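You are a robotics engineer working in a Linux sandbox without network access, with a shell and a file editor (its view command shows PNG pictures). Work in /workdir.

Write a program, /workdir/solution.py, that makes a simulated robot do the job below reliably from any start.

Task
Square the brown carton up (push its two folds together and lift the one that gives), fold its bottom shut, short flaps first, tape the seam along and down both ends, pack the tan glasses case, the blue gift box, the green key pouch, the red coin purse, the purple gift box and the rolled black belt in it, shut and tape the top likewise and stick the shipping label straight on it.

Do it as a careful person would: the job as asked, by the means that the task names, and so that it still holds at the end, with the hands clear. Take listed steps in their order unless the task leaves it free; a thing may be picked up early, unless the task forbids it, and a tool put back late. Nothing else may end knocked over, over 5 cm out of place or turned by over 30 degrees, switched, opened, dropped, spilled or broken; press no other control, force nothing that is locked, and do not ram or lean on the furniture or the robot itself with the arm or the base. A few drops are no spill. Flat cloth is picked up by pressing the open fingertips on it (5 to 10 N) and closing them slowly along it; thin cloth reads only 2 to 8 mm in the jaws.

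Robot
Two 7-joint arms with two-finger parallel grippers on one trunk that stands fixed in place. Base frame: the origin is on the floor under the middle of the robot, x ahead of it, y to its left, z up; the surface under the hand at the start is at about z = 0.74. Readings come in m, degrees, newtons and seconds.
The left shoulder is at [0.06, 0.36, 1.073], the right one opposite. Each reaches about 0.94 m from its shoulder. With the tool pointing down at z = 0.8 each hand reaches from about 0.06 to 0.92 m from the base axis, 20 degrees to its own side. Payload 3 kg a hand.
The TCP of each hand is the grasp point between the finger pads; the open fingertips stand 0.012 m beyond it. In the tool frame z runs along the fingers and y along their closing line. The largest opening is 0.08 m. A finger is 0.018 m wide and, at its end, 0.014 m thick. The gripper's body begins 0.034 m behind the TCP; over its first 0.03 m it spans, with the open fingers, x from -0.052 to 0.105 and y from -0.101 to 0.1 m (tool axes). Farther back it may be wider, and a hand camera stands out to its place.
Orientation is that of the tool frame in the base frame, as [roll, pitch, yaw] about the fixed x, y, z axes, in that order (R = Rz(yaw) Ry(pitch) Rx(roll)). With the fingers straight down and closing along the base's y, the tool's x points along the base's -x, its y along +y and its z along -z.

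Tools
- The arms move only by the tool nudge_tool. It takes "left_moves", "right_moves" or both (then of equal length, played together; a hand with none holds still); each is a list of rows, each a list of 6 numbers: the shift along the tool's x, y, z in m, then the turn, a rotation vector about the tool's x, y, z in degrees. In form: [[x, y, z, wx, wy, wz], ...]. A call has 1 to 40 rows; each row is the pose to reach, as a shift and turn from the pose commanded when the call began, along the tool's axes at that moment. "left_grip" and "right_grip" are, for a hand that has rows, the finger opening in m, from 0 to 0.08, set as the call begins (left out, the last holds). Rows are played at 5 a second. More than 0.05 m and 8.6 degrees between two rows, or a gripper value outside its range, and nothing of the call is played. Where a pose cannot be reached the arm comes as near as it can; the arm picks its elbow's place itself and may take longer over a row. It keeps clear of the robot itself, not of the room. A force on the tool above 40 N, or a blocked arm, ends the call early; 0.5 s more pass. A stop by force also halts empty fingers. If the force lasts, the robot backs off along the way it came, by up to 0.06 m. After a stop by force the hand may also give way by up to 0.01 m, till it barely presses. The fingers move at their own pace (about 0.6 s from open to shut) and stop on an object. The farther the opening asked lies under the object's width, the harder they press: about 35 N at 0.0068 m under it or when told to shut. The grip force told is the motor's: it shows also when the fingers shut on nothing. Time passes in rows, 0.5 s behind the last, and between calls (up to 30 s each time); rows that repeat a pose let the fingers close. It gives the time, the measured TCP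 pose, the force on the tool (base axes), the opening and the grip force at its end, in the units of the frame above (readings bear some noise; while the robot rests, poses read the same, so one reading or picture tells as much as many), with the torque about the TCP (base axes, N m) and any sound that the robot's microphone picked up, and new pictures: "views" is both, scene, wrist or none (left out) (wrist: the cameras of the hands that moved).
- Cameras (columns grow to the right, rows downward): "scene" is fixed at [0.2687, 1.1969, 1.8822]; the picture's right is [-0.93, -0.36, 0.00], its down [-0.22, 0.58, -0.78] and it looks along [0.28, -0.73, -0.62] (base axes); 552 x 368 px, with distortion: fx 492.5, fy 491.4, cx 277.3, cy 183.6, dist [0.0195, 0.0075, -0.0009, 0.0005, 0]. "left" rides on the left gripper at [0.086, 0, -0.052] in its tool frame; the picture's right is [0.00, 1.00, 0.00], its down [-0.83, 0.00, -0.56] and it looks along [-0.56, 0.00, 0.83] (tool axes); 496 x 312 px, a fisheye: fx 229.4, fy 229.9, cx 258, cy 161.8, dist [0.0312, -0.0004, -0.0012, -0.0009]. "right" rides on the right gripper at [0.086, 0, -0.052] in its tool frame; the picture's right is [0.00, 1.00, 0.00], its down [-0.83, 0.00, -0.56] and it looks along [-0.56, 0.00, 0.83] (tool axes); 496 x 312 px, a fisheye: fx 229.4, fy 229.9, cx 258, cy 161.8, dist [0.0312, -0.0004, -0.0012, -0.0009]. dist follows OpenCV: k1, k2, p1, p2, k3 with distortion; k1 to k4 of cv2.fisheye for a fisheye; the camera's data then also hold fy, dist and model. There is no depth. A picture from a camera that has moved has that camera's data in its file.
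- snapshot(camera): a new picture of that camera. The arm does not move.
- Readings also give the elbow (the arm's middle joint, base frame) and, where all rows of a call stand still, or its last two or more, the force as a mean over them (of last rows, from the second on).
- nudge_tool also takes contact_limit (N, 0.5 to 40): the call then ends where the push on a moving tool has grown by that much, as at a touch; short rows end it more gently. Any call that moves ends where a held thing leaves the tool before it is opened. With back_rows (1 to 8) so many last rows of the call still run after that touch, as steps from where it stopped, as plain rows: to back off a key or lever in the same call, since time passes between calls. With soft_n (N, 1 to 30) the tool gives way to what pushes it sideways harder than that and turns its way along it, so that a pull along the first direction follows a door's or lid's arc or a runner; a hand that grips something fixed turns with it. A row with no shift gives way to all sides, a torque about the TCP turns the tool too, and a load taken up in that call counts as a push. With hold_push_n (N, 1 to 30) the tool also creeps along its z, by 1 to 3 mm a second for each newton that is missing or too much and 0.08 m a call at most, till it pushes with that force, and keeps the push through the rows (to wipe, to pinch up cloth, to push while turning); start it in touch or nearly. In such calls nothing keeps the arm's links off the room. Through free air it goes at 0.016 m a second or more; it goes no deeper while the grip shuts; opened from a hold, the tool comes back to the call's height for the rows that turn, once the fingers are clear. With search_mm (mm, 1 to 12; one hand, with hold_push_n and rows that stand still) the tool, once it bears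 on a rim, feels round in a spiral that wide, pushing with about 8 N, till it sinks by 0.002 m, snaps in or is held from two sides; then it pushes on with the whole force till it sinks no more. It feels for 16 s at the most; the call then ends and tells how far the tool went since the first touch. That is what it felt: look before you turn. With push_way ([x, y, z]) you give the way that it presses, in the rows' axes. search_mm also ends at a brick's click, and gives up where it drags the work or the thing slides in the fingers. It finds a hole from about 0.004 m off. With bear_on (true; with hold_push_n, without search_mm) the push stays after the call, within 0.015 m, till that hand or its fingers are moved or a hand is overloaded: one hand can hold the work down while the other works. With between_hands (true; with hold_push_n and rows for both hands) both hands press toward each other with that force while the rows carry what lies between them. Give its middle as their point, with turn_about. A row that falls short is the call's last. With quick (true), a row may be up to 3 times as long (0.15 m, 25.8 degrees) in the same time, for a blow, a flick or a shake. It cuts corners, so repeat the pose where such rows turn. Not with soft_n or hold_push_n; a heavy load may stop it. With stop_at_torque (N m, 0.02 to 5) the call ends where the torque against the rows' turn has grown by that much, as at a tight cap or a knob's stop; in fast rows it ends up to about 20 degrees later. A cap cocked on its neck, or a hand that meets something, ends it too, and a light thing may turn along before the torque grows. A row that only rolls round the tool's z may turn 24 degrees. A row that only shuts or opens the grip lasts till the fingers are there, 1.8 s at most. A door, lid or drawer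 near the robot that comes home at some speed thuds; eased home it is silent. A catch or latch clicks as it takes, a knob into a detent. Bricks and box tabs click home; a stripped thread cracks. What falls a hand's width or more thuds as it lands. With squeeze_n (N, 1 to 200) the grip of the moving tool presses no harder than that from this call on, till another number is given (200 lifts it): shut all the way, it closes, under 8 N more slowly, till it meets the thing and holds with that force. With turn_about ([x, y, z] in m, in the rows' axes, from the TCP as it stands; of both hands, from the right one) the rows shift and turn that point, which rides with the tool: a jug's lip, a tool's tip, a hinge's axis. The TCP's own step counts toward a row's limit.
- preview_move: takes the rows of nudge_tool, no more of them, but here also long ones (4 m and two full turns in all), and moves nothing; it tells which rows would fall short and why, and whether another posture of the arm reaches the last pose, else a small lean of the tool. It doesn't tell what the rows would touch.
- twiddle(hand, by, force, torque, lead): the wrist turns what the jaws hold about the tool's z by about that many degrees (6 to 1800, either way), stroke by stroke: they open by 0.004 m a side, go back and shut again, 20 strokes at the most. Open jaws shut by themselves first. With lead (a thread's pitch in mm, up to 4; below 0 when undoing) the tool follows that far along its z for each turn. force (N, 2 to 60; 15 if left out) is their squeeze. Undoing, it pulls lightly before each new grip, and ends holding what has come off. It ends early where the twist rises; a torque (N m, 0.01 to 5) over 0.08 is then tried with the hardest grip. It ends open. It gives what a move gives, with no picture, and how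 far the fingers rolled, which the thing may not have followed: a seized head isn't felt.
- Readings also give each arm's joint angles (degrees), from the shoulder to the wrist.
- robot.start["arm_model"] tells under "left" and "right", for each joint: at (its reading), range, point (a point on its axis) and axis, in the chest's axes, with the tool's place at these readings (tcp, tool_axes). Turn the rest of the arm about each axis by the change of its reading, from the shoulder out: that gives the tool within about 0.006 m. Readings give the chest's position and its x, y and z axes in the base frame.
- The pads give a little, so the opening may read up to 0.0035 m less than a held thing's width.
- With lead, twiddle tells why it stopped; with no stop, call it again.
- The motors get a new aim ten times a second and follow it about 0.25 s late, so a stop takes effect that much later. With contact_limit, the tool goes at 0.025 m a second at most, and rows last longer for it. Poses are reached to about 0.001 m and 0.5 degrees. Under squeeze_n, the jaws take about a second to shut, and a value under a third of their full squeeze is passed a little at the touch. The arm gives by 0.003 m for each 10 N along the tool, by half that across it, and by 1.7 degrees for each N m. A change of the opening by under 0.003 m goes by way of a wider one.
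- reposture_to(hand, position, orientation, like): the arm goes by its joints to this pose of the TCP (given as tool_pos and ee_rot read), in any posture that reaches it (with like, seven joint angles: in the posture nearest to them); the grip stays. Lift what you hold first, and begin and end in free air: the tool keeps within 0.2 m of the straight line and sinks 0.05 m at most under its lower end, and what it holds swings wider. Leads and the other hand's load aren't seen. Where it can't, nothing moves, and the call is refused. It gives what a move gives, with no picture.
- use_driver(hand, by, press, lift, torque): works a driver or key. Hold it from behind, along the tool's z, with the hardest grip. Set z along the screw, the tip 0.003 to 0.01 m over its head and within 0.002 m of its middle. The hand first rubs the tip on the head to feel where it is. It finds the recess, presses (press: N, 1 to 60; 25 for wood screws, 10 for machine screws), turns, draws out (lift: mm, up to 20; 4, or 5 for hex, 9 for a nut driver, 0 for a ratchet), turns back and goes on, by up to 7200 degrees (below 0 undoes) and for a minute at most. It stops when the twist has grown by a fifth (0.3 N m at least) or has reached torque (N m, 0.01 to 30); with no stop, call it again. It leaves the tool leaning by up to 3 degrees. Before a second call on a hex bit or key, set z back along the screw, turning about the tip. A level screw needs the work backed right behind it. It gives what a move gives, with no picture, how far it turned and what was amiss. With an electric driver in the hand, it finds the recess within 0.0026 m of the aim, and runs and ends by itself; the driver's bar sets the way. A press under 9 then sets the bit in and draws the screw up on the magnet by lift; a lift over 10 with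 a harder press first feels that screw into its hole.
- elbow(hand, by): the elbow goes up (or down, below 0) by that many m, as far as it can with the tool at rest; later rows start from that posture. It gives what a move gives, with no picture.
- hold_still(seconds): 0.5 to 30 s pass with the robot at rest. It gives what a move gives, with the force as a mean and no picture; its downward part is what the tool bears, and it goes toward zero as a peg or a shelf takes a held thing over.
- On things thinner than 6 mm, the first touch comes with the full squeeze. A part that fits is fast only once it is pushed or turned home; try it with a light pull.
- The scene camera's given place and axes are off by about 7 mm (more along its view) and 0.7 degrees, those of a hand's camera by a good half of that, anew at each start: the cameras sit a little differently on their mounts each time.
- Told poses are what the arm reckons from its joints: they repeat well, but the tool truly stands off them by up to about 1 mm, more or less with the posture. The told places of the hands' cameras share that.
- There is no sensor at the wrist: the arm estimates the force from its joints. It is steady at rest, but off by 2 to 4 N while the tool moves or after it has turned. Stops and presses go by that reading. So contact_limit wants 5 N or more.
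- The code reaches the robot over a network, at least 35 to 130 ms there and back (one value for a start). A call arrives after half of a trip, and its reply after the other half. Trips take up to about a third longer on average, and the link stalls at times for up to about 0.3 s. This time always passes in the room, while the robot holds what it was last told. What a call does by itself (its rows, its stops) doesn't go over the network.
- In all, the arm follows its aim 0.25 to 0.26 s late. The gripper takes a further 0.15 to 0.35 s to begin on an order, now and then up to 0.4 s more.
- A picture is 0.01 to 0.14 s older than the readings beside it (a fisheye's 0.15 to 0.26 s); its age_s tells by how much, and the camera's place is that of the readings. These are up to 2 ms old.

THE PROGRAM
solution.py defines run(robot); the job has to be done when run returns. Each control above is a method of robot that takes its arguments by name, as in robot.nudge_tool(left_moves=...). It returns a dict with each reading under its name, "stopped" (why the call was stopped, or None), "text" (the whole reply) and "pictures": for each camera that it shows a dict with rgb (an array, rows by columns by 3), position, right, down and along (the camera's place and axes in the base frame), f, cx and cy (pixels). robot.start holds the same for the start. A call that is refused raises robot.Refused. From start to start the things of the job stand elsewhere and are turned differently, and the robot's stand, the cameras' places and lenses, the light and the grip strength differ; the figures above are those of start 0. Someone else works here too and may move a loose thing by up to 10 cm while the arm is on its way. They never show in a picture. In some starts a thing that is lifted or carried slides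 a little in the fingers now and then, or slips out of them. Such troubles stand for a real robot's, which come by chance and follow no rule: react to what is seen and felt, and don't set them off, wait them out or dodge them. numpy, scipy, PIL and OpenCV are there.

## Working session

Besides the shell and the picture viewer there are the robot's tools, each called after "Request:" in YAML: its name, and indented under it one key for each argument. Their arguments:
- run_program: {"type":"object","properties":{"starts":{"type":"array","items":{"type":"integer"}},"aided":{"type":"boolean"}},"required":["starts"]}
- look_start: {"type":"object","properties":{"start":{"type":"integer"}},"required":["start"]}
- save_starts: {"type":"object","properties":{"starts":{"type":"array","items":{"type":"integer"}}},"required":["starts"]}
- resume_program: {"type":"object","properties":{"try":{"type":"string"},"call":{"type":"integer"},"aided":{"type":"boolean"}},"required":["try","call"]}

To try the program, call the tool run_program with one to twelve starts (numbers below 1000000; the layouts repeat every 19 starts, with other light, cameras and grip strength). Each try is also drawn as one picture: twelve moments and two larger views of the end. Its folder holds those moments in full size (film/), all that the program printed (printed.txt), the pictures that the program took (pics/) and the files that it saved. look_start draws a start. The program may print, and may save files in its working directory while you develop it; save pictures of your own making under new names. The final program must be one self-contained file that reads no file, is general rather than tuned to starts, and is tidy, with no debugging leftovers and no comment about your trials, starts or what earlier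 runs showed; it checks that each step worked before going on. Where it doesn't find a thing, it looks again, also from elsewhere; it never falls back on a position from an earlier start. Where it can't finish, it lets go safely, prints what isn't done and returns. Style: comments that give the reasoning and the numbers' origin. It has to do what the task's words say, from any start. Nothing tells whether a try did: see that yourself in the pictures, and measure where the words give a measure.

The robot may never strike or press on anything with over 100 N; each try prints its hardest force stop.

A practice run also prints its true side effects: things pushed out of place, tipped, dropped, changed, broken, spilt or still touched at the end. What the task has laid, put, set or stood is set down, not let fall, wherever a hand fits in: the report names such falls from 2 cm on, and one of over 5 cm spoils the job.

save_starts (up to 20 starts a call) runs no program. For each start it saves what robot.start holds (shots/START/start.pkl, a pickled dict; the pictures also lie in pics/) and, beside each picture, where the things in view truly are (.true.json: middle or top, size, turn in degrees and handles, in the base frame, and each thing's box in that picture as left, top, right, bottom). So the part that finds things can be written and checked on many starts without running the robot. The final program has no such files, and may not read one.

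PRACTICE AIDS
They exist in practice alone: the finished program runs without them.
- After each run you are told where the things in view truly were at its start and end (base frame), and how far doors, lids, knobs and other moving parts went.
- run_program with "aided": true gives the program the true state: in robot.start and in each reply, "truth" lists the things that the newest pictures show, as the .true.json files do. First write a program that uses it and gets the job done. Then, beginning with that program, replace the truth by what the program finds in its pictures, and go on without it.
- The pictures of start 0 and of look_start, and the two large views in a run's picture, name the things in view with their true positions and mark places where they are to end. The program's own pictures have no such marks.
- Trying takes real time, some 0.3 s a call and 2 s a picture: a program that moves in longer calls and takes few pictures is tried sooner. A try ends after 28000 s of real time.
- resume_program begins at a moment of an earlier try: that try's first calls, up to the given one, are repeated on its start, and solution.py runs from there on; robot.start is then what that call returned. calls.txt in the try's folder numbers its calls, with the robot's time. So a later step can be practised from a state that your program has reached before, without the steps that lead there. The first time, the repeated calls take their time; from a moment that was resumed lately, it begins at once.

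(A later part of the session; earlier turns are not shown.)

View /workdir/v/s0.png

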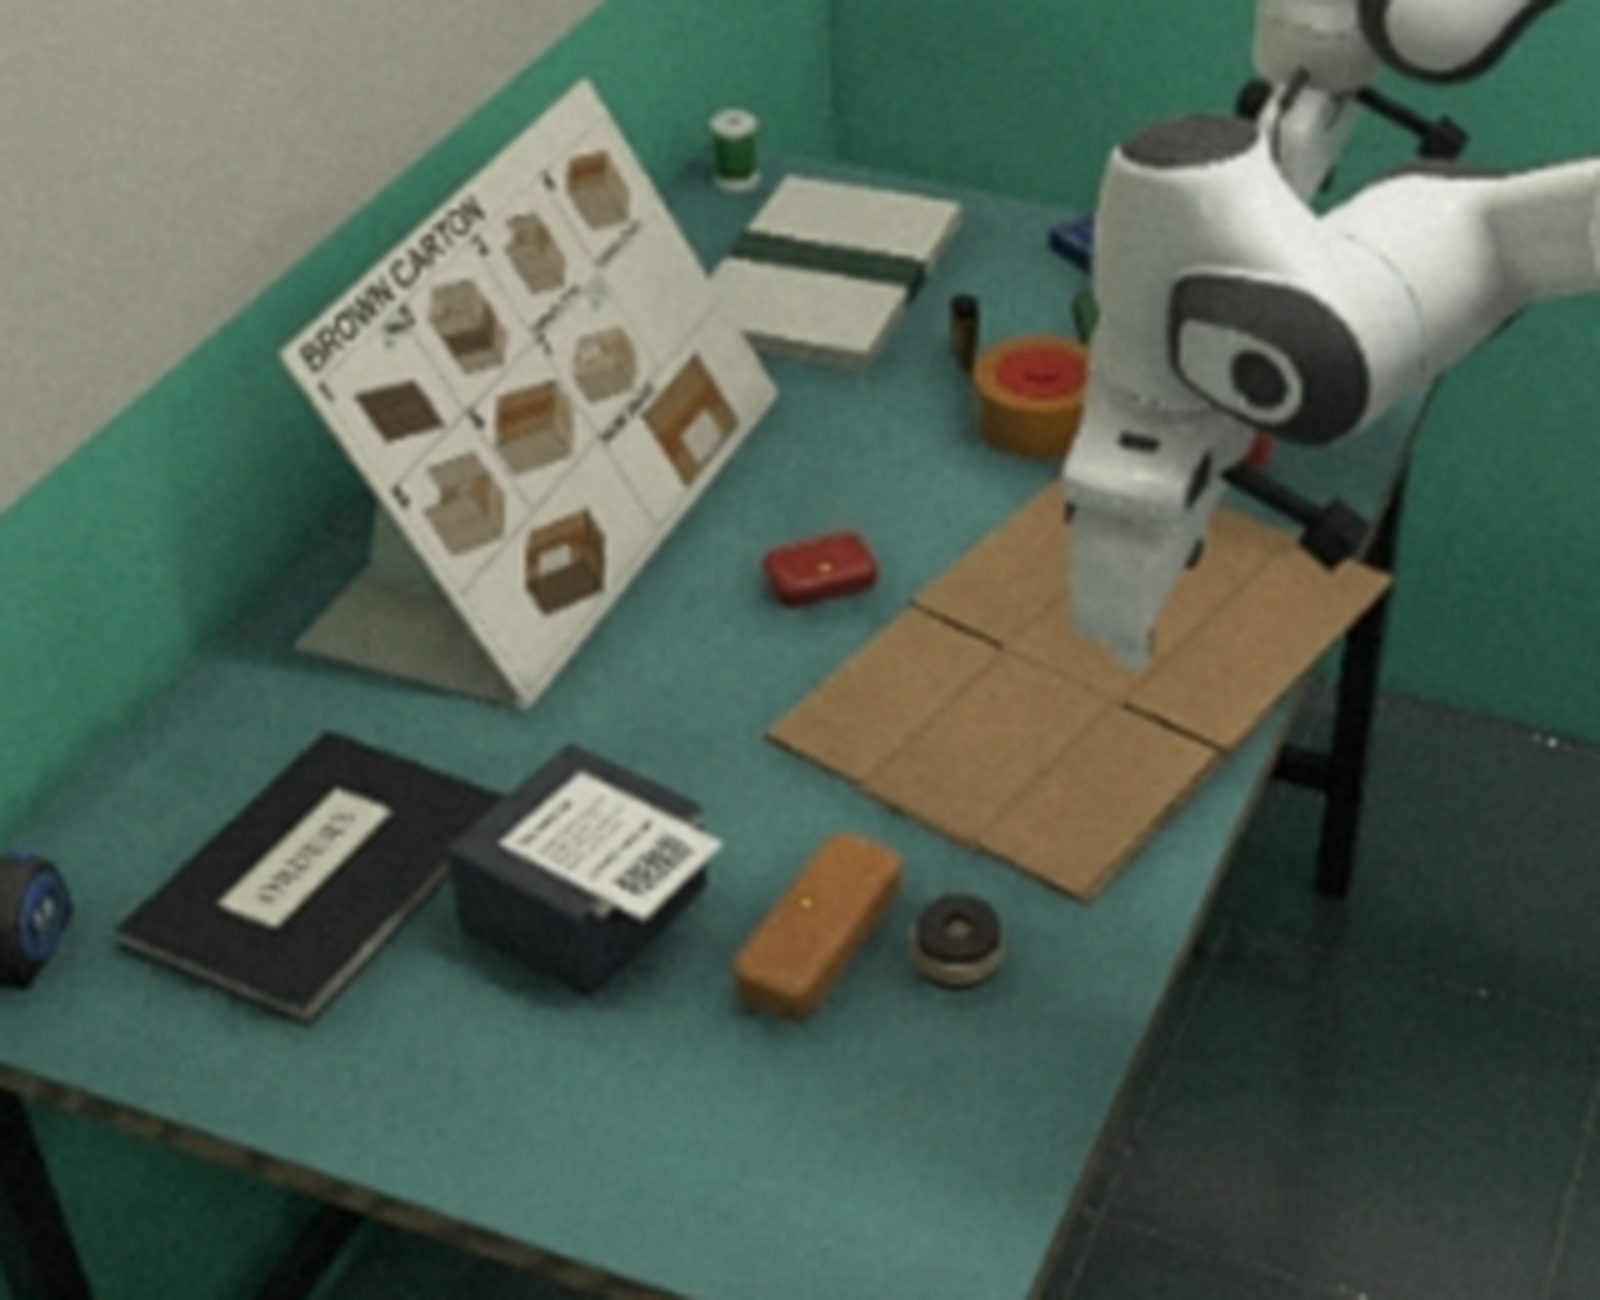

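View /workdir/v/r0.png

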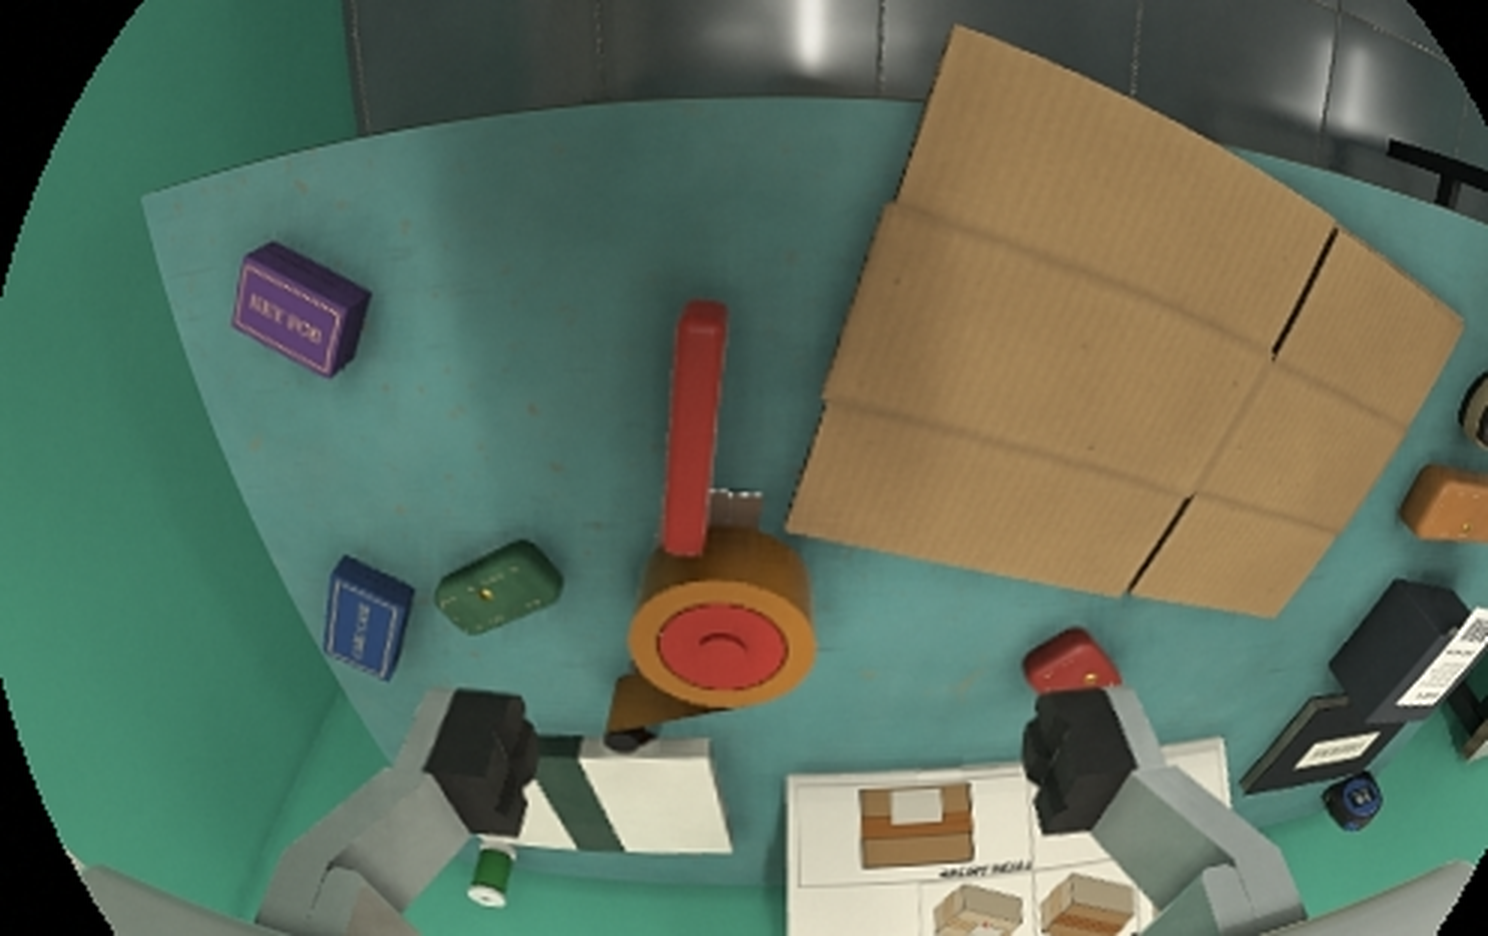

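View /workdir/v/scene0.png

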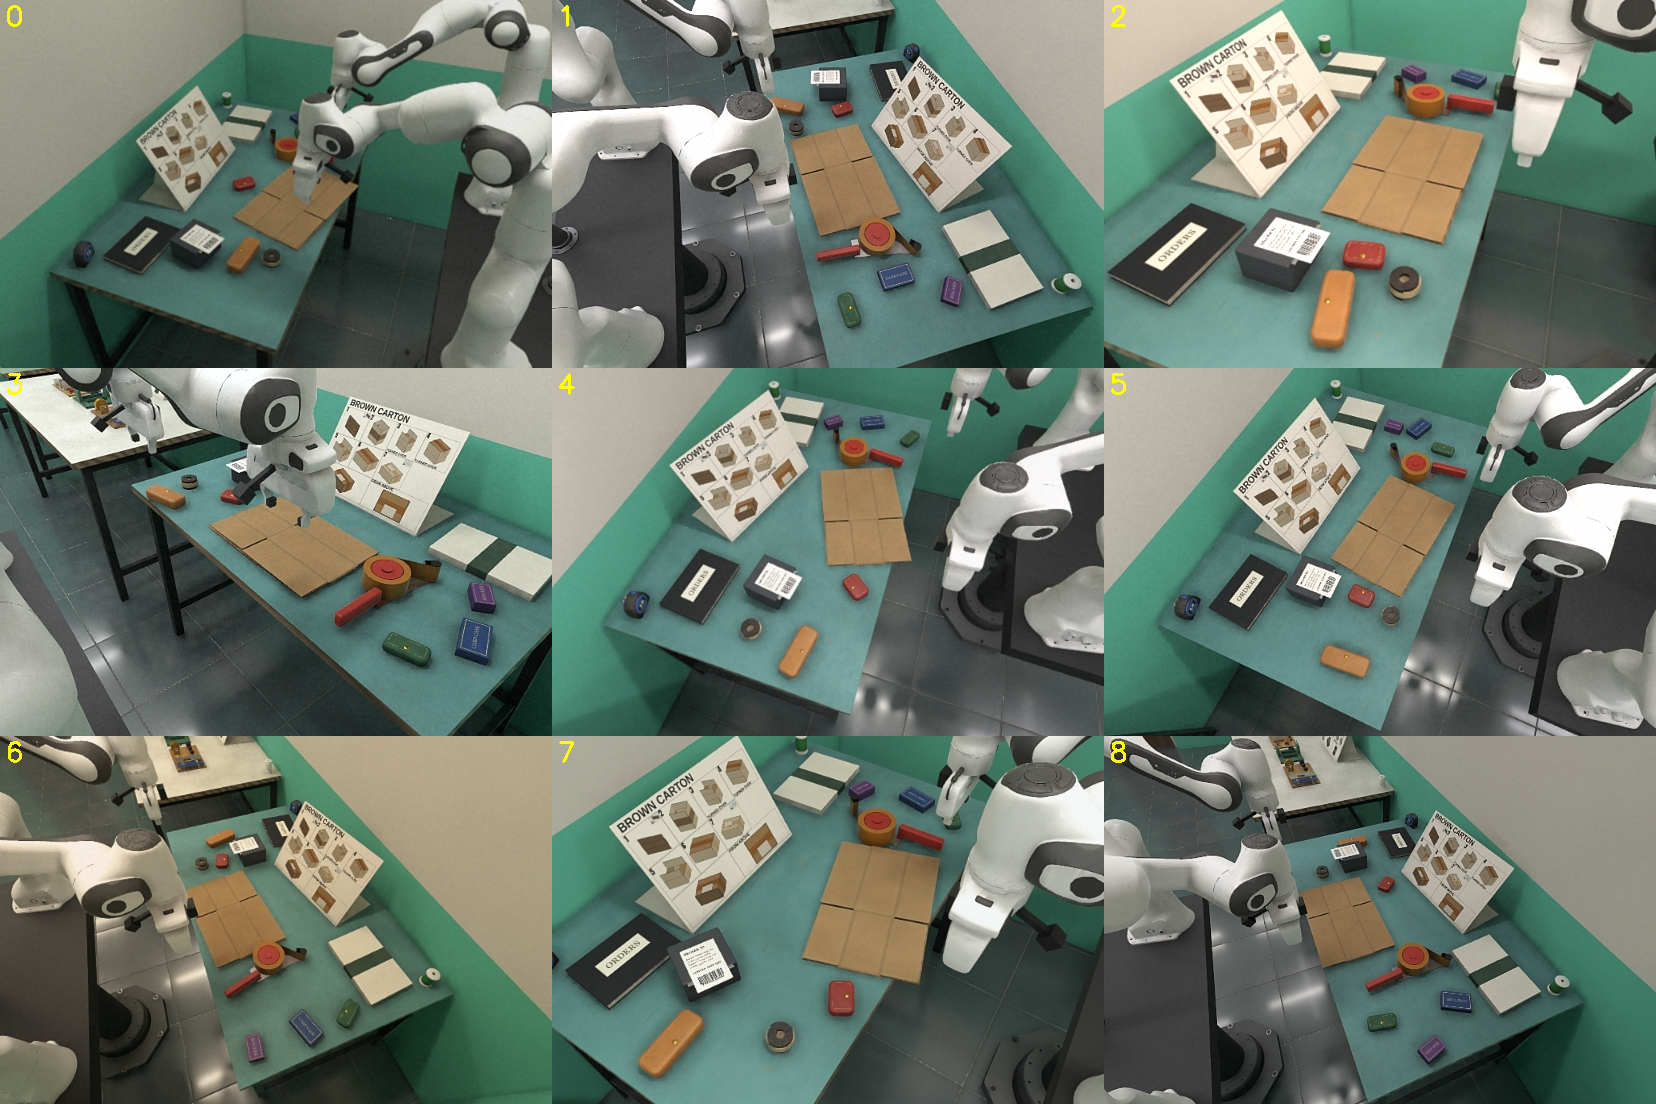

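View /workdir/v/scene1.png

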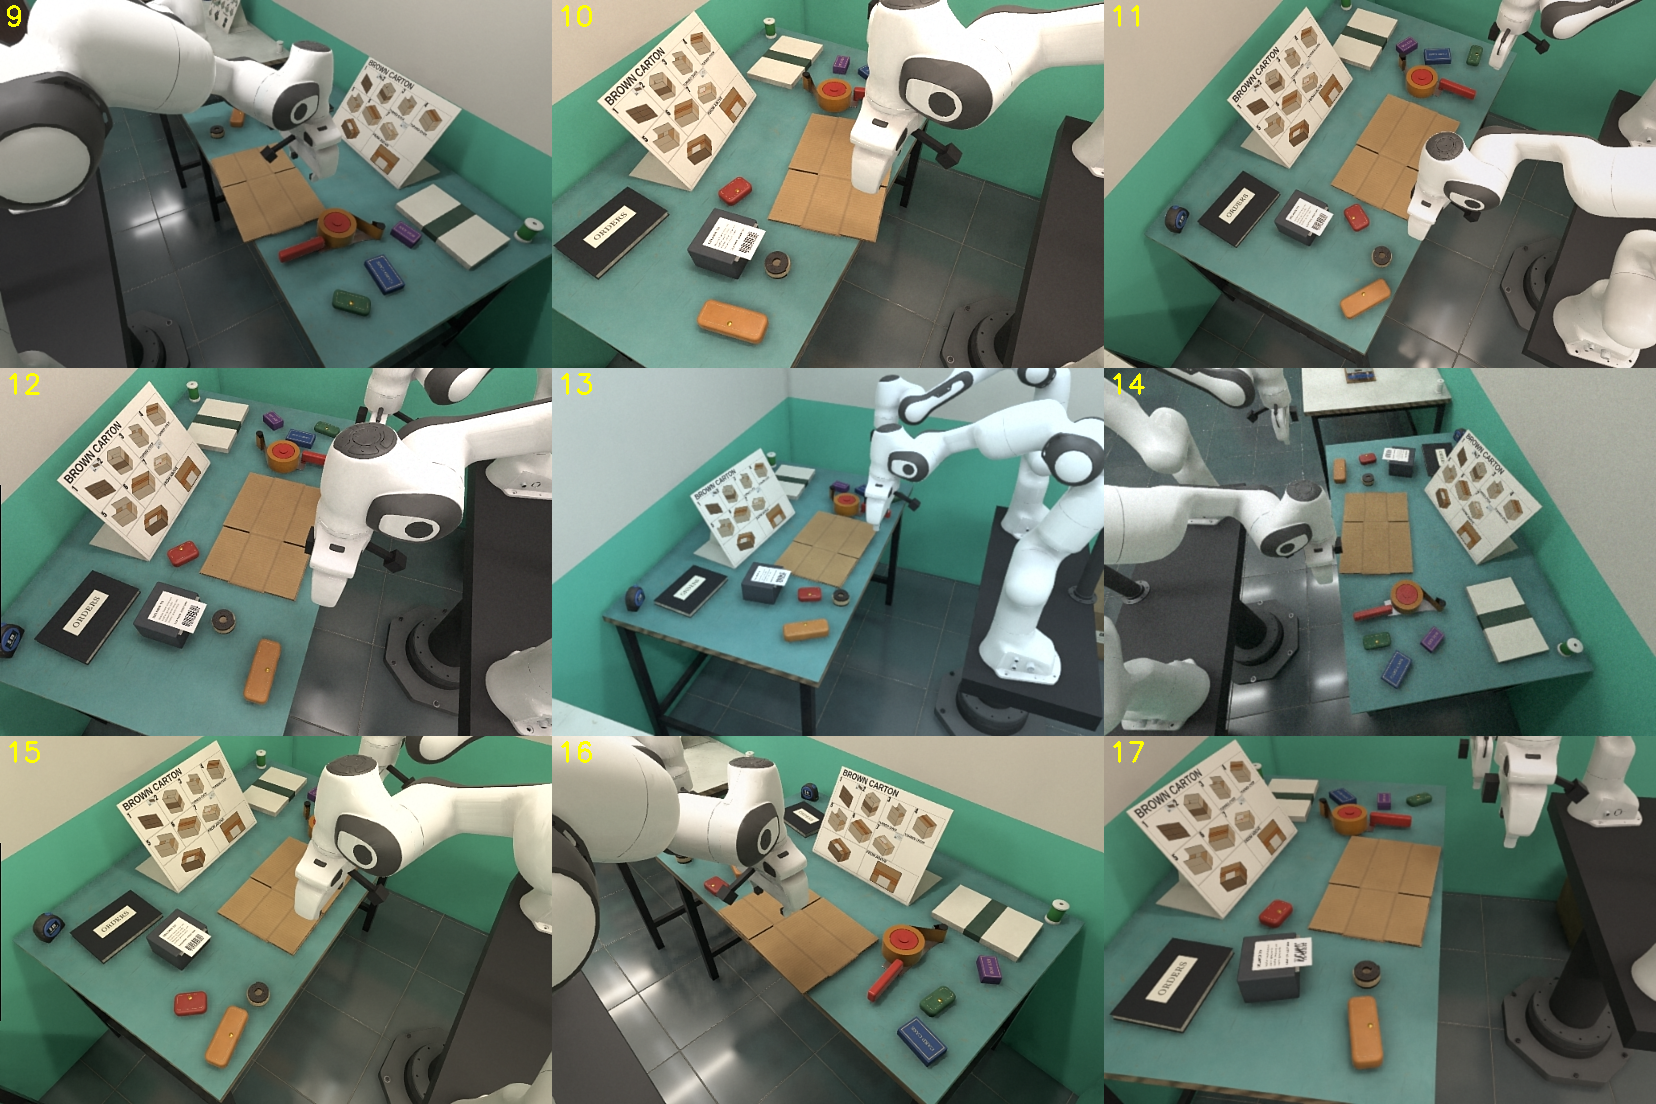

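```bash
cd /workdir; python3 -c "import mujoco;print(mujoco.__version__)"; cat > /tmp/m.py <<'E'
import pickle,numpy as np,json
T={}
for i in range(19):
    d={}
    for c in ['scene','left','right']:
        for t in json.load(open(f'shots/{i}/pics/000_{c}.true.json'))['things']: d[t['name']]=t
    T[i]=d
names=sorted({n for d in T.values() for n in d})
print(names)
for n in ['brown carton','brown carton inside','red tape gun','shipping label','tan glasses case','blue gift box','green key pouch','red coin purse','purple gift box','rolled black belt']:
    print(n)
    for i in range(19):
        t=T[i].get(n)
        if t: print('  ',i,t.get('centre',t.get('top')),t['size'] if i<2 or t['size']!=T[0][n]['size'] else '',t['yaw'],t.get('handles',''))
for i in range(19):
    s=pickle.load(open(f'shots/{i}/start.pkl','rb'))
    print(i,s['left_tool_pos'],s['left_ee_rot'],s['right_tool_pos'],s['right_ee_rot'],s['chest position'],[ (p['f'],p['rgb'].shape[:2]) for p in s['pictures'].values()])
E
python3 /tmp/m.py
```

```text
3.10.0
['blue gift box', 'brown carton', 'brown carton back bottom flap', 'brown carton back top flap', 'brown carton back wall', 'brown carton front bottom flap', 'brown carton front top flap', 'brown carton inside', 'brown carton left bottom flap', 'brown carton left top flap', 'brown carton left wall', 'brown carton right bottom flap', 'brown carton right wall', 'green key pouch', 'label feeder', 'purple gift box', 'red coin purse', 'red tape gun', 'rolled black belt', 'shipping label', 'tan glasses case']
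brown carton
   0 [0.708, -0.007, 0.742] [0.24, 0.101, 0.004] -105.0 
   2 [0.738, 0.035, 0.742]  -90.0 
   4 [0.652, 0.251, 0.742]  -68.0 
   7 [0.648, 0.231, 0.742]  -72.0 
   9 [0.668, 0.137, 0.742]  -95.0 
   10 [0.661, 0.109, 0.742]  -77.0 
   12 [0.738, 0.185, 0.742]  -90.0 
   13 [0.74, 0.131, 0.742]  -94.0 
   15 [0.738, 0.085, 0.742]  -90.0 
   16 [0.669, 0.104, 0.742]  -92.0 
   17 [0.707, 0.202, 0.742]  -95.0 
   18 [0.738, 0.085, 0.742]  -90.0 
brown carton inside
   0 [0.665, 0.004, 0.828] [0.228, 0.158] -105.0 
   1 [0.686, 0.086, 0.828] [0.228, 0.158] -88.0 
   2 [0.693, 0.035, 0.828]  -90.0 
   3 [0.693, 0.035, 0.828]  -90.0 
   4 [0.61, 0.234, 0.828]  -68.0 
   5 [0.699, 0.204, 0.828]  -98.0 
   6 [0.641, 0.072, 0.829]  -84.0 
   7 [0.605, 0.217, 0.828]  -72.0 
   8 [0.632, 0.219, 0.828]  -91.0 
   9 [0.624, 0.141, 0.828]  -95.0 
   10 [0.617, 0.099, 0.828]  -77.0 
   11 [0.693, 0.185, 0.828]  -90.0 
   12 [0.693, 0.185, 0.828]  -90.0 
   13 [0.696, 0.134, 0.828]  -94.0 
   14 [0.678, 0.226, 0.828]  -99.0 
   15 [0.693, 0.085, 0.828]  -90.0 
   16 [0.624, 0.106, 0.828]  -92.0 
   17 [0.662, 0.206, 0.828]  -95.0 
   18 [0.693, 0.085, 0.828]  -90.0 
red tape gun
   0 [0.784, -0.36, 0.769] [0.307, 0.125, 0.058] -8.0 [[0.689, -0.364, 0.769]]
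   1 [0.731, -0.266, 0.769] [0.307, 0.125, 0.058] -4.0 [[0.636, -0.277, 0.769]]
   2 [0.752, -0.35, 0.769]  0.0 [[0.658, -0.367, 0.769]]
   3 [0.752, -0.35, 0.769]  0.0 [[0.658, -0.367, 0.769]]
   4 [0.755, -0.088, 0.769]  -8.0 [[0.66, -0.093, 0.769]]
   5 [0.725, -0.173, 0.769]  5.0 [[0.634, -0.199, 0.769]]
   6 [0.722, -0.28, 0.769]  15.0 [[0.636, -0.321, 0.769]]
   7 [0.768, -0.097, 0.769]  2.0 [[0.675, -0.117, 0.769]]
   9 [0.722, -0.231, 0.769]  -4.0 [[0.628, -0.242, 0.769]]
   10 [0.794, -0.251, 0.769]  17.0 [[0.71, -0.294, 0.769]]
   11 [0.752, -0.2, 0.769]  0.0 [[0.658, -0.217, 0.769]]
   12 [0.752, -0.2, 0.769]  0.0 [[0.658, -0.217, 0.769]]
   13 [0.718, -0.228, 0.769]  -10.0 [[0.623, -0.229, 0.769]]
   14 [0.73, -0.196, 0.769]  5.0 [[0.638, -0.222, 0.769]]
   15 [0.752, -0.3, 0.769]  0.0 [[0.658, -0.317, 0.769]]
   17 [0.797, -0.169, 0.769]  -4.0 [[0.703, -0.18, 0.769]]
   18 [0.752, -0.3, 0.769]  0.0 [[0.658, -0.317, 0.769]]
shipping label
   0 [0.876, 0.267, 0.815] [0.076, 0.114, 0.0] -102.0 
   1 [0.79, 0.422, 0.815] [0.076, 0.114, 0.0] -105.0 
   2 [0.848, 0.3, 0.815]  -90.0 
   3 [0.848, 0.3, 0.815]  -90.0 
   4 [0.839, 0.538, 0.815]  -97.0 
   5 [0.868, 0.401, 0.815]  -89.0 
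   6 [0.847, 0.284, 0.815]  -89.0 
   7 [0.873, 0.543, 0.815]  -118.0 
   8 [0.787, 0.442, 0.815]  -91.0 
   9 [0.853, 0.395, 0.815]  -93.0 
   10 [0.769, 0.365, 0.815]  -82.0 
   11 [0.848, 0.45, 0.815]  -90.0 
   12 [0.848, 0.45, 0.815]  -90.0 
   13 [0.821, 0.357, 0.815]  -82.0 
   14 [0.856, 0.486, 0.815]  -108.0 
   15 [0.848, 0.35, 0.815]  -90.0 
   16 [0.83, 0.424, 0.815]  -101.0 
   17 [0.857, 0.453, 0.815]  -75.0 
   18 [0.848, 0.35, 0.815]  -90.0 
tan glasses case
   0 [0.753, 0.232, 0.756] [0.134, 0.049, 0.032] 85.0 
   1 [0.614, 0.364, 0.756] [0.134, 0.049, 0.032] -32.0 
   2 [0.737, 0.368, 0.756]  106.0 
   3 [0.579, 0.37, 0.756]  104.0 
   4 [0.719, 0.694, 0.756]  -99.0 
   5 [0.701, 0.576, 0.756]  5.0 
   6 [0.776, 0.438, 0.756]  -165.0 
   7 [0.84, 0.696, 0.756]  -89.0 
   8 [0.864, 0.568, 0.756]  180.0 
   9 [0.744, 0.478, 0.756]  60.0 
   10 [0.684, 0.504, 0.756]  -168.0 
   11 [0.602, 0.573, 0.756]  57.0 
   12 [0.621, 0.502, 0.756]  -87.0 
   13 [0.641, 0.493, 0.756]  31.0 
   14 [0.595, 0.487, 0.756]  85.0 
   15 [0.608, 0.483, 0.756]  -77.0 
   16 [0.71, 0.363, 0.756]  -109.0 
   17 [0.674, 0.571, 0.756]  -76.0 
   18 [0.811, 0.472, 0.756]  -163.0 
blue gift box
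   0 [0.856, -0.623, 0.751] [0.095, 0.058, 0.022] 150.0 
   1 [0.786, -0.384, 0.751] [0.095, 0.058, 0.022] 0.0 
   2 [0.707, -0.547, 0.751]  -17.0 
   3 [0.787, -0.57, 0.751]  24.0 
   4 [0.772, -0.292, 0.751]  25.0 
   5 [0.823, -0.374, 0.751]  -111.0 
   6 [0.78, -0.519, 0.751]  -72.0 
   7 [0.772, -0.286, 0.751]  -13.0 
   8 [0.898, -0.347, 0.751]  151.0 
   9 [0.792, -0.396, 0.751]  83.0 
   10 [0.778, -0.435, 0.751]  63.0 
   11 [0.793, -0.341, 0.751]  30.0 
   12 [0.763, -0.32, 0.751]  -2.0 
   13 [0.716, -0.388, 0.751]  -26.0 
   14 [0.69, -0.403, 0.751]  49.0 
   15 [0.819, -0.485, 0.751]  177.0 
   16 [0.634, -0.452, 0.751]  81.0 
   17 [0.893, -0.335, 0.751]  131.0 
   18 [0.788, -0.481, 0.751]  73.0 
green key pouch
   0 [0.818, -0.505, 0.751] [0.084, 0.04, 0.022] -62.0 
   1 [0.627, -0.434, 0.751] [0.084, 0.04, 0.022] 93.0 
   2 [0.595, -0.501, 0.751]  97.0 
   3 [0.662, -0.498, 0.751]  -73.0 
   4 [0.603, -0.247, 0.751]  -114.0 
   5 [0.696, -0.303, 0.751]  -1.0 
   6 [0.922, -0.529, 0.751]  -146.0 
   7 [0.649, -0.262, 0.751]  -54.0 
   8 [0.652, -0.319, 0.751]  -13.0 
   9 [0.67, -0.42, 0.751]  -43.0 
   10 [0.593, -0.416, 0.751]  174.0 
   11 [0.672, -0.406, 0.751]  -81.0 
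   12 [0.686, -0.401, 0.751]  168.0 
   13 [0.584, -0.386, 0.751]  49.0 
   14 [0.643, -0.31, 0.751]  1.0 
   15 [0.603, -0.438, 0.751]  75.0 
   16 [0.746, -0.416, 0.751]  -7.0 
   17 [0.629, -0.357, 0.751]  39.0 
   18 [0.625, -0.495, 0.751]  34.0 
red coin purse
   0 [0.904, -0.104, 0.752] [0.074, 0.05, 0.024] -137.0 
   1 [0.825, 0.293, 0.752] [0.074, 0.05, 0.024] -173.0 
   2 [0.735, 0.24, 0.752]  -167.0 
   3 [0.751, 0.237, 0.752]  -62.0 
   4 [0.626, 0.457, 0.752]  143.0 
   5 [0.74, 0.378, 0.752]  -2.0 
   6 [0.74, 0.288, 0.752]  73.0 
   7 [0.608, 0.428, 0.752]  -59.0 
   8 [0.904, 0.237, 0.752]  41.0 
   9 [0.912, 0.235, 0.752]  1.0 
   10 [0.886, 0.221, 0.752]  -104.0 
   11 [0.743, 0.367, 0.752]  148.0 
   12 [0.939, 0.263, 0.752]  51.0 
   13 [0.695, 0.333, 0.752]  -156.0 
   14 [0.733, 0.552, 0.752]  -172.0 
   15 [0.736, 0.469, 0.752]  40.0 
   16 [0.595, 0.32, 0.752]  -87.0 
   17 [0.938, 0.274, 0.752]  -107.0 
   18 [0.627, 0.459, 0.752]  -164.0 
purple gift box
   0 [0.62, -0.58, 0.754] [0.07, 0.045, 0.028] 58.0 
   1 [0.922, -0.465, 0.754] [0.07, 0.045, 0.028] -127.0 
   2 [0.88, -0.517, 0.754]  151.0 
   3 [0.914, -0.513, 0.754]  -142.0 
   4 [0.926, -0.238, 0.754]  44.0 
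   5 [0.921, -0.34, 0.754]  -179.0 
   6 [0.613, -0.515, 0.754]  82.0 
   7 [0.935, -0.232, 0.754]  -110.0 
   8 [0.755, -0.448, 0.754]  15.0 
   9 [0.931, -0.327, 0.754]  -76.0 
   10 [0.891, -0.411, 0.754]  103.0 
   11 [0.914, -0.332, 0.754]  66.0 
   12 [0.887, -0.383, 0.754]  143.0 
   13 [0.837, -0.381, 0.754]  169.0 
   14 [0.82, -0.335, 0.754]  39.0 
   15 [0.919, -0.475, 0.754]  -99.0 
   16 [0.917, -0.451, 0.754]  -139.0 
   17 [0.747, -0.323, 0.754]  -83.0 
   18 [0.894, -0.499, 0.754]  -22.0 
rolled black belt
   0 [0.667, 0.213, 0.755] [0.056, 0.056, 0.03] -47.0 
   1 [0.628, 0.246, 0.755] [0.056, 0.056, 0.03] -6.0 
   2 [0.64, 0.277, 0.755]  103.0 
   3 [0.689, 0.413, 0.755]  122.0 
   4 [0.87, 0.68, 0.755]  101.0 
   5 [0.63, 0.402, 0.755]  -79.0 
   6 [0.65, 0.301, 0.755]  53.0 
   7 [0.664, 0.572, 0.755]  -11.0 
   8 [0.666, 0.415, 0.755]  123.0 
   9 [0.623, 0.406, 0.755]  -162.0 
   10 [0.673, 0.353, 0.755]  165.0 
   11 [0.618, 0.445, 0.755]  -17.0 
   12 [0.753, 0.417, 0.755]  -167.0 
   13 [0.59, 0.314, 0.755]  -162.0 
   14 [0.715, 0.412, 0.755]  70.0 
   15 [0.61, 0.356, 0.755]  -43.0 
   16 [0.601, 0.54, 0.755]  -67.0 
   17 [0.69, 0.435, 0.755]  -145.0 
   18 [0.625, 0.331, 0.755]  91.0 
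0 [0.5601, 0.1728, 1.0381] [180.0, 0.0, 180.0] [0.6131, -0.3249, 1.0096] [-180.0, 0.0, 179.9] [-0.0001, -0.0001, 1.0731] [(492.5, (368, 552)), (229.4, (312, 496)), (229.4, (312, 496))]
1 [0.5521, 0.2198, 1.0244] [-180.0, 0.0, 180.0] [0.5097, -0.1929, 1.0517] [-180.0, 0.0, 180.0] [0.0001, -0.0, 1.073] [(323.1, (368, 552)), (229.4, (312, 496)), (229.4, (312, 496))]
2 [0.4897, 0.1903, 1.0504] [-180.0, 0.0, -180.0] [0.464, -0.2589, 0.9759] [-180.0, 0.0, -180.0] [0.0001, -0.0001, 1.0729] [(445.9, (368, 552)), (229.4, (312, 496)), (229.4, (312, 496))]
3 [0.4877, 0.2276, 1.004] [180.0, 0.0, -180.0] [0.5432, -0.2638, 1.0114] [-180.0, 0.0, -180.0] [-0.0002, -0.0001, 1.073] [(418.5, (368, 552)), (229.4, (312, 496)), (229.4, (312, 496))]
4 [0.4165, 0.4344, 1.0019] [180.0, 0.0, 180.0] [0.4807, -0.0673, 0.9967] [-180.0, 0.0, 179.9] [-0.0002, 0.0001, 1.073] [(339.3, (368, 552)), (229.4, (312, 496)), (229.4, (312, 496))]
5 [0.4504, 0.307, 1.0757] [180.0, 0.0, 180.0] [0.5117, -0.0778, 0.9807] [180.0, 0.0, 179.9] [0.0, 0.0001, 1.073] [(328.4, (368, 552)), (229.4, (312, 496)), (229.4, (312, 496))]
6 [0.5448, 0.2347, 1.082] [180.0, 0.0, 180.0] [0.5273, -0.2377, 1.0513] [-180.0, -0.1, -180.0] [-0.0, -0.0002, 1.0728] [(286.8, (368, 552)), (229.4, (312, 496)), (229.4, (312, 496))]
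7 [0.404, 0.3896, 1.0746] [180.0, 0.0, -180.0] [0.5788, -0.0166, 0.9796] [180.0, 0.0, 180.0] [0.0, -0.0, 1.073] [(473.6, (368, 552)), (229.4, (312, 496)), (229.4, (312, 496))]
8 [0.5127, 0.3068, 1.0576] [179.9, 0.0, 180.0] [0.4817, -0.0573, 1.0056] [180.0, 0.0, 180.0] [-0.0001, -0.0001, 1.0729] [(300.3, (368, 552)), (229.4, (312, 496)), (229.4, (312, 496))]
9 [0.5844, 0.3618, 0.9888] [180.0, 0.0, -180.0] [0.6725, -0.1631, 0.997] [180.0, 0.0, 180.0] [0.0, -0.0002, 1.0732] [(320.5, (368, 552)), (229.4, (312, 496)), (229.4, (312, 496))]
10 [0.4908, 0.2389, 1.0657] [-180.0, 0.0, 180.0] [0.6366, -0.1383, 1.0591] [180.0, 0.0, -180.0] [0.0, 0.0001, 1.0733] [(397.4, (368, 552)), (229.4, (312, 496)), (229.4, (312, 496))]
11 [0.5196, 0.3692, 1.0198] [-180.0, 0.0, -180.0] [0.5385, -0.1564, 1.0509] [180.0, 0.0, 180.0] [0.0002, -0.0, 1.0731] [(467.2, (368, 552)), (229.4, (312, 496)), (229.4, (312, 496))]
12 [0.527, 0.3716, 1.0469] [-180.0, 0.0, -180.0] [0.5182, -0.0843, 0.9812] [180.0, 0.0, 180.0] [-0.0001, -0.0001, 1.0731] [(368.3, (368, 552)), (229.4, (312, 496)), (229.4, (312, 496))]
13 [0.4877, 0.26, 1.0647] [180.0, 0.0, -180.0] [0.613, -0.2259, 1.0327] [-180.0, 0.0, 179.8] [-0.0, -0.0, 1.073] [(492.5, (368, 552)), (229.4, (312, 496)), (229.4, (312, 496))]
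14 [0.4354, 0.3788, 1.0544] [180.0, 0.0, -180.0] [0.5282, -0.116, 0.9778] [180.0, 0.0, -180.0] [0.0002, -0.0, 1.0729] [(288.0, (368, 552)), (229.4, (312, 496)), (229.4, (312, 496))]
15 [0.5242, 0.2195, 1.0579] [180.0, 0.0, -179.9] [0.6055, -0.1371, 1.053] [180.0, 0.0, 180.0] [-0.0, -0.0001, 1.0728] [(371.8, (368, 552)), (229.4, (312, 496)), (229.4, (312, 496))]
16 [0.5556, 0.3204, 0.9845] [180.0, 0.0, 180.0] [0.523, -0.1007, 1.0127] [180.0, 0.0, -180.0] [-0.0002, -0.0, 1.0731] [(385.4, (368, 552)), (229.4, (312, 496)), (229.4, (312, 496))]
17 [0.456, 0.3325, 1.0711] [180.0, 0.1, -179.9] [0.4814, -0.0605, 0.9816] [-180.0, 0.0, 180.0] [0.0001, -0.0002, 1.0727] [(422.0, (368, 552)), (229.4, (312, 496)), (229.4, (312, 496))]
18 [0.5825, 0.3701, 1.0415] [-180.0, 0.0, 180.0] [0.5229, -0.1423, 0.9855] [-180.0, 0.0, -180.0] [-0.0001, -0.0, 1.073] [(281.2, (368, 552)), (229.4, (312, 496)), (229.4, (312, 496))]
```

```bash
mkdir -p /workdir/dev; cd /workdir; cat > dev/base0.py <<'E'
import numpy as np, cv2, pickle
from scipy.spatial.transform import Rotation as Rot, Slerp
def unit(v):
    v=np.asarray(v,float); return v/np.linalg.norm(v)
def rot(axis,deg): return Rot.from_rotvec(unit(axis)*np.radians(deg)).as_matrix()
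X,Y,Z=np.eye(3)
DOWN=np.diag([-1.,1,-1])
def pose(p,R=np.eye(3)):
    T=np.eye(4); T[:3,:3]=R; T[:3,3]=p; return T
def interp(A,B,s):
    r=Rot.from_matrix(A[:3,:3].T@B[:3,:3]).as_rotvec()
    return pose(A[:3,3]*(1-s)+B[:3,3]*s,A[:3,:3]@Rot.from_rotvec(r*s).as_matrix())
def dist(A,B):
    return np.linalg.norm(A[:3,3]-B[:3,3]),np.degrees(Rot.from_matrix(A[:3,:3].T@B[:3,:3]).magnitude())
class Bot:
    def __init__(s,robot):
        s.r=robot; s.last=robot.start; s.cmd={h:s.meas(h) for h in('left','right')}; s.n=0
    def meas(s,h):
        return pose(s.last[h+'_tool_pos'],Rot.from_euler('xyz',s.last[h+'_ee_rot'],degrees=True).as_matrix())
    def go(s,left=None,right=None,step=0.04,ang=7,verbose=False,**kw):
        W={h:(w if isinstance(w,list) else [w]) for h,w in(('left',left),('right',right)) if w is not None}
        n=max(len(w) for w in W.values())
        rows={h:[] for h in W}; cur={h:s.cmd[h] for h in W}
        for i in range(n):
            nxt={h:W[h][min(i,len(W[h])-1)] for h in W}
            k=max(1,max(int(np.ceil(max(dist(cur[h],nxt[h])[0]/step,dist(cur[h],nxt[h])[1]/ang)-1e-6)) for h in W))
            for h in W: rows[h]+=[interp(cur[h],nxt[h],(j+1)/k) for j in range(k)]
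            cur=nxt
        N=len(next(iter(rows.values())))
        views=kw.pop('views',None)
        for a in range(0,N,40):
            args=dict(kw)
            for h in W:
                I=np.linalg.inv(s.cmd[h]); rr=[]
                for T in rows[h][a:a+40]:
                    D=I@T; rr.append([float(x) for x in D[:3,3]]+[float(x) for x in Rot.from_matrix(D[:3,:3]).as_rotvec(degrees=True)])
                args[h+'_moves']=rr
            if views and a+40>=N: args['views']=views
            s.last=s.r.nudge_tool(**args)
            if verbose: print(s.last['text'])
            for h in W:
                T=rows[h][min(a+40,N)-1]; d=dist(T,s.meas(h))
                if s.last['stopped'] or 'hold_push_n' in kw or 'soft_n' in kw or d[0]>0.012 or d[1]>4:
                    print('resync',h,s.last['stopped'],np.round(d,4)); s.cmd[h]=s.meas(h)
                else: s.cmd[h]=T
            if s.last['stopped']: break
        return s.last
    def snap(s,cam,name=None):
        r=s.r.snapshot(camera=cam); p=r['pictures'][cam]
        if name: pickle.dump(dict(pic=p,truth=r.get('truth'),L=s.meas('left'),R=s.meas('right')),open(name+'.pkl','wb'))
        s.truth=r.get('truth')
        return p
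    def rep(s,tag=''):
        l=s.last
        print(tag,'t=%.1f'%l['clock'],'| L',l['left_tool_pos'],l['left_wrist_force'],l['left_grip_width'],'| R',l['right_tool_pos'],l['right_wrist_force'],l['right_grip_width'],l['stopped'] or '')
CAMP=np.array([0.086,0,-0.052]); CAMA=unit([-0.5625,0,0.8268])
def look(target,d,R):
    """tool pose so camera looks at target from distance d"""
    c=np.asarray(target)-R@CAMA*d
    return pose(c-R@CAMP,R)
E
cat > dev/e1.py <<'E'
def run(robot):
    b=Bot(robot)
    print(robot.start.keys()); print([a for a in dir(robot) if not a.startswith('_')])
    b.go(left=pose([0.45,0.45,1.1],DOWN),right=pose([0.5,-0.4,1.1],DOWN),verbose=True,views='scene')
    print(b.last.keys())
    b.go(right=pose([0.85,-0.03,1.15],rot(Y,-30)@DOWN),verbose=True); b.snap('right','a1')
    b.go(right=pose([0.95,-0.03,1.1],rot(Y,-30)@DOWN)); b.snap('right','a2')
    b.go(right=pose([0.93,-0.03,1.0],rot(Y,-30)@DOWN),verbose=True); b.snap('right','a3')
    b.go(right=pose([0.7,-0.3,1.05],DOWN))
    g=[0.76,-0.35,0.77]
    b.go(right=look(g,0.25,rot(Z,90)@rot(Y,25)@DOWN),left=look([0.83,0.3,0.81],0.22,rot(Y,10)@DOWN)); b.snap('right','g1'); b.snap('left','l1')
    b.go(right=look([0.83,-0.36,0.77],0.18,rot(Z,90)@rot(Y,-15)@DOWN),left=look([0.81,0.3,0.81],0.18,rot(Y,-30)@DOWN)); b.snap('right','g2'); b.snap('left','l2')
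    b.go(right=look([0.72,-0.36,0.77],0.18,rot(Z,90)@rot(Y,-15)@DOWN),left=look([0.81,0.3,0.81],0.18,rot(Z,-70)@rot(Y,-35)@DOWN)); b.snap('right','g3'); b.snap('left','l3')
    b.go(right=pose([0.7,-0.3,1.05],DOWN),left=pose([0.6,0.45,1.1],DOWN))
    b.go(right=look([0.72,-0.33,0.77],0.18,rot(Z,-70)@rot(Y,-5)@DOWN),verbose=True); b.snap('right','g4')
    b.go(right=look([0.84,-0.36,0.77],0.18,rot(Z,-70)@rot(Y,-5)@DOWN)); b.snap('right','g5');b.snap('scene')
    b.go(right=pose([0.6,-0.15,1.05],rot(Z,90)@rot(Y,-55)@DOWN),left=pose([0.6,0.05,1.0],DOWN)); b.snap('right','h1')
    b.go(left=pose([0.6,0.05,1.0],rot(Z,-90)@DOWN)); b.snap('right','h2')
    b.go(left=pose([0.6,0.05,1.0],rot(Z,-90)@DOWN),left_grip=0); b.snap('right','h3');b.snap('scene')
E
cat dev/base0.py dev/e1.py > solution.py
```

```text
(no output)
```

Request:
run_program:
  starts: [2]
  aided: true

```text
start 2: the program ran to its end; ended at 39 s after 30 calls; force stops 0; side effects: none; picture: runs/002_start2/film.png
truly, at the start (base frame, m): brown carton middle [0.738, 0.035, 0.742], turned -90.0 degrees; tan glasses case middle [0.737, 0.368, 0.756], turned 106.0 degrees; brown carton inside top [0.693, 0.035, 0.828], turned -90.0 degrees; blue gift box middle [0.707, -0.547, 0.751], turned -17.0 degrees; green key pouch middle [0.595, -0.501, 0.751], turned 97.0 degrees; red coin purse middle [0.735, 0.24, 0.752], turned -167.0 degrees; purple gift box middle [0.88, -0.517, 0.754], turned 151.0 degrees; rolled black belt middle [0.64, 0.277, 0.755], turned 103.0 degrees; shipping label middle [0.848, 0.3, 0.815], turned -90.0 degrees; brown carton right bottom flap middle [0.648, -0.17, 0.745], turned to -0.0 degrees (shut 90.0, open 0.0); brown carton back bottom flap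 middle [0.644, -0.135, 0.752], turned to 0.0 degrees (shut 90.0, open 0.0); brown carton left bottom flap middle [0.648, 0.07, 0.749], turned to 0.0 degrees (shut 90.0, open 0.0); brown carton back wall middle [0.738, -0.135, 0.752], turned to 178.0 degrees (shut 90.0, open 0.0); brown carton front bottom flap middle [0.644, 0.035, 0.742], turned to 0.0 degrees (shut 90.0, open 0.0); red tape gun middle [0.752, -0.35, 0.769], turned 0.0 degrees; brown carton left wall middle [0.738, 0.07, 0.749], turned to 2.0 degrees (shut 90.0, open 0.0)
truly, at the end (base frame, m): brown carton middle [0.738, 0.035, 0.742], turned -90.0 degrees; tan glasses case middle [0.737, 0.368, 0.756], turned 106.0 degrees; brown carton inside top [0.693, 0.035, 0.828], turned -90.0 degrees; green key pouch middle [0.595, -0.501, 0.751], turned 97.0 degrees; red coin purse middle [0.735, 0.24, 0.752], turned -167.0 degrees; purple gift box middle [0.88, -0.517, 0.754], turned 151.0 degrees; rolled black belt middle [0.64, 0.277, 0.755], turned 103.0 degrees; shipping label middle [0.848, 0.3, 0.815], turned -90.0 degrees; brown carton left bottom flap middle [0.648, 0.07, 0.749], turned to 0.0 degrees (shut 90.0, open 0.0); brown carton front bottom flap middle [0.644, 0.035, 0.742], turned to 0.0 degrees (shut 90.0, open 0.0); brown carton left wall middle [0.738, 0.07, 0.749], turned to 2.0 degrees (shut 90.0, open 0.0); brown carton back bottom flap middle [0.644, -0.135, 0.752], turned to 0.0 degrees (shut 90.0, open 0.0); brown carton back wall middle [0.738, -0.135, 0.752], turned to 178.0 degrees (shut 90.0, open 0.0); brown carton left top flap middle [0.828, 0.07, 0.749], turned to 0.0 degrees (shut 90.0, open 0.0); brown carton front top flap middle [0.832, 0.035, 0.742], turned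 to 0.0 degrees (shut 90.0, open 0.0); brown carton back top flap middle [0.832, -0.135, 0.752], turned to 0.0 degrees (shut 90.0, open 0.0)
truly, parts that move: brown carton right bottom flap turns from 90 (shut) to 0 (open) degrees: -0 at the start, -0 to -0 on the way, -0 at the end; brown carton back bottom flap turns from 90 (shut) to 0 (open) degrees: 0 at the start, 0 to 0 on the way, 0 at the end; brown carton left bottom flap turns from 90 (shut) to 0 (open) degrees: 0 at the start, 0 to 0 on the way, 0 at the end; brown carton back wall turns from 90 (shut) to 0 (open) degrees: 178 at the start, 178 to 178 on the way, 178 at the end; brown carton front bottom flap turns from 90 (shut) to 0 (open) degrees: 0 at the start, 0 to 0 on the way, 0 at the end; brown carton left wall turns from 90 (shut) to 0 (open) degrees: 2 at the start, 2 to 2 on the way, 2 at the end; brown carton back top flap turns from 90 (shut) to 0 (open) degrees: 0 at the start, 0 to 0 on the way, 0 at the end; brown carton front top flap turns from 90 (shut) to 0 (open) degrees: 0 at the start, 0 to 0 on the way, 0 at the end
ft_tool_pos: [0.4496, 0.4496, 1.1003]
left_ee_rot: [-180.0, 0.0, 180.0]
left_wrist_force: [-0.6, -0.9, 0.2]
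left_torque: [0.09, -0.02, 0.03]
left_grip_width: 0.08
left_grasp_force: 0.1
left_joint angles: [1.3, -28.0, -12.8, 141.8, -6.6, 65.8, -7.4]
left_elbow: [-0.0169, 0.3801, 1.3898]
right_tool_pos: [0.8504, -0.0309, 1.1511]
right_ee_rot: [179.8, 30.0, 179.8]
right_wrist_force: [-1.0, 0.8, 0.5]
right_torque: [-0.06, -0.02, -0.01]
right_grip_width: 0.08
right_grasp_force: 0.0
right_joint angles: [22.7, 53.0, 6.0, 35.4, -18.8, 65.0, 29.2]
right_elbow: [0.3351, -0.2361, 1.198]
right joints allow a turn about the tool's z of: [90.0, -240.0]
chest position: [-0.0001, -0.0001, 1.0729]
chest axes: [[1.0, 0.0001, 0.0002], [-0.0001, 1.0, 0.0], [-0.0002, 0.0, 1.0]]
resync right None [0.107 0.1  ]
clock: 7.4
left_tool_pos: [0.4499, 0.4497, 1.1]
left_ee_rot: [-180.0, 0.0, 180.0]
left_wrist_force: [-1.0, -1.0, -0.4]
left_torque: [0.12, -0.14, 0.04]
left_grip_width: 0.08
left_grasp_force: 0.1
left_joint angles: [1.3, -28.0, -12.8, 141.8, -6.6, 65.8, -7.4]
left_elbow: [-0.0169, 0.3801, 1.3898]
right_tool_pos: [0.8613, -0.0308, 1.1267]
right_ee_rot: [179.9, 30.2, 179.9]
right_wrist_force: [0.0, 2.3, -1.8]
right_torque: [-0.09, 0.05, 0.04]
right_grip_width: 0.08
right_grasp_force: 0.0
right_joint angles: [23.4, 61.2, 4.9, 24.2, -17.7, 67.5, 27.6]
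right_elbow: [0.3479, -0.228, 1.153]
right hand out of reach, approached as far as the arm can: row 1 (row 1: the arm is stretched; short by 0.012 m and 0.0 degrees)
right joints allow a turn about the tool's z of: [90.0, -240.0]
chest position: [0.0002, -0.0001, 1.0729]
chest axes: [[1.0, 0.0, -0.0001], [0.0, 1.0, 0.0], [0.0001, 0.0, 1.0]]
resync right None [0.1441 0.2235]
clock: 25.8
left_tool_pos: [0.5994, 0.4503, 1.1]
left_ee_rot: [-180.0, 0.1, 180.0]
left_wrist_force: [-1.4, 0.6, 0.6]
left_torque: [-0.09, -0.09, 0.0]
left_grip_width: 0.08
left_grasp_force: 0.0
left_joint angles: [-52.5, -1.7, 42.6, 115.7, 1.3, 65.5, -10.5]
left_elbow: [0.135, 0.367, 1.3911]
right_tool_pos: [0.7132, -0.3082, 0.866]
right_ee_rot: [-179.8, 4.9, 110.2]
right_wrist_force: [0.4, 4.1, -1.4]
right_torque: [-0.33, 0.01, 0.02]
right_grip_width: 0.08
right_grasp_force: 0.1
right_joint angles: [5.6, 32.8, -0.3, 103.9, -6.9, 42.4, 80.3]
right_elbow: [0.299, -0.3371, 1.2939]
right joints allow a turn about the tool's z of: [70.0, -320.0]
chest position: [-0.0002, -0.0, 1.0729]
chest axes: [[1.0, 0.0, 0.0003], [0.0, 1.0, -0.0001], [-0.0003, 0.0001, 1.0]]
```

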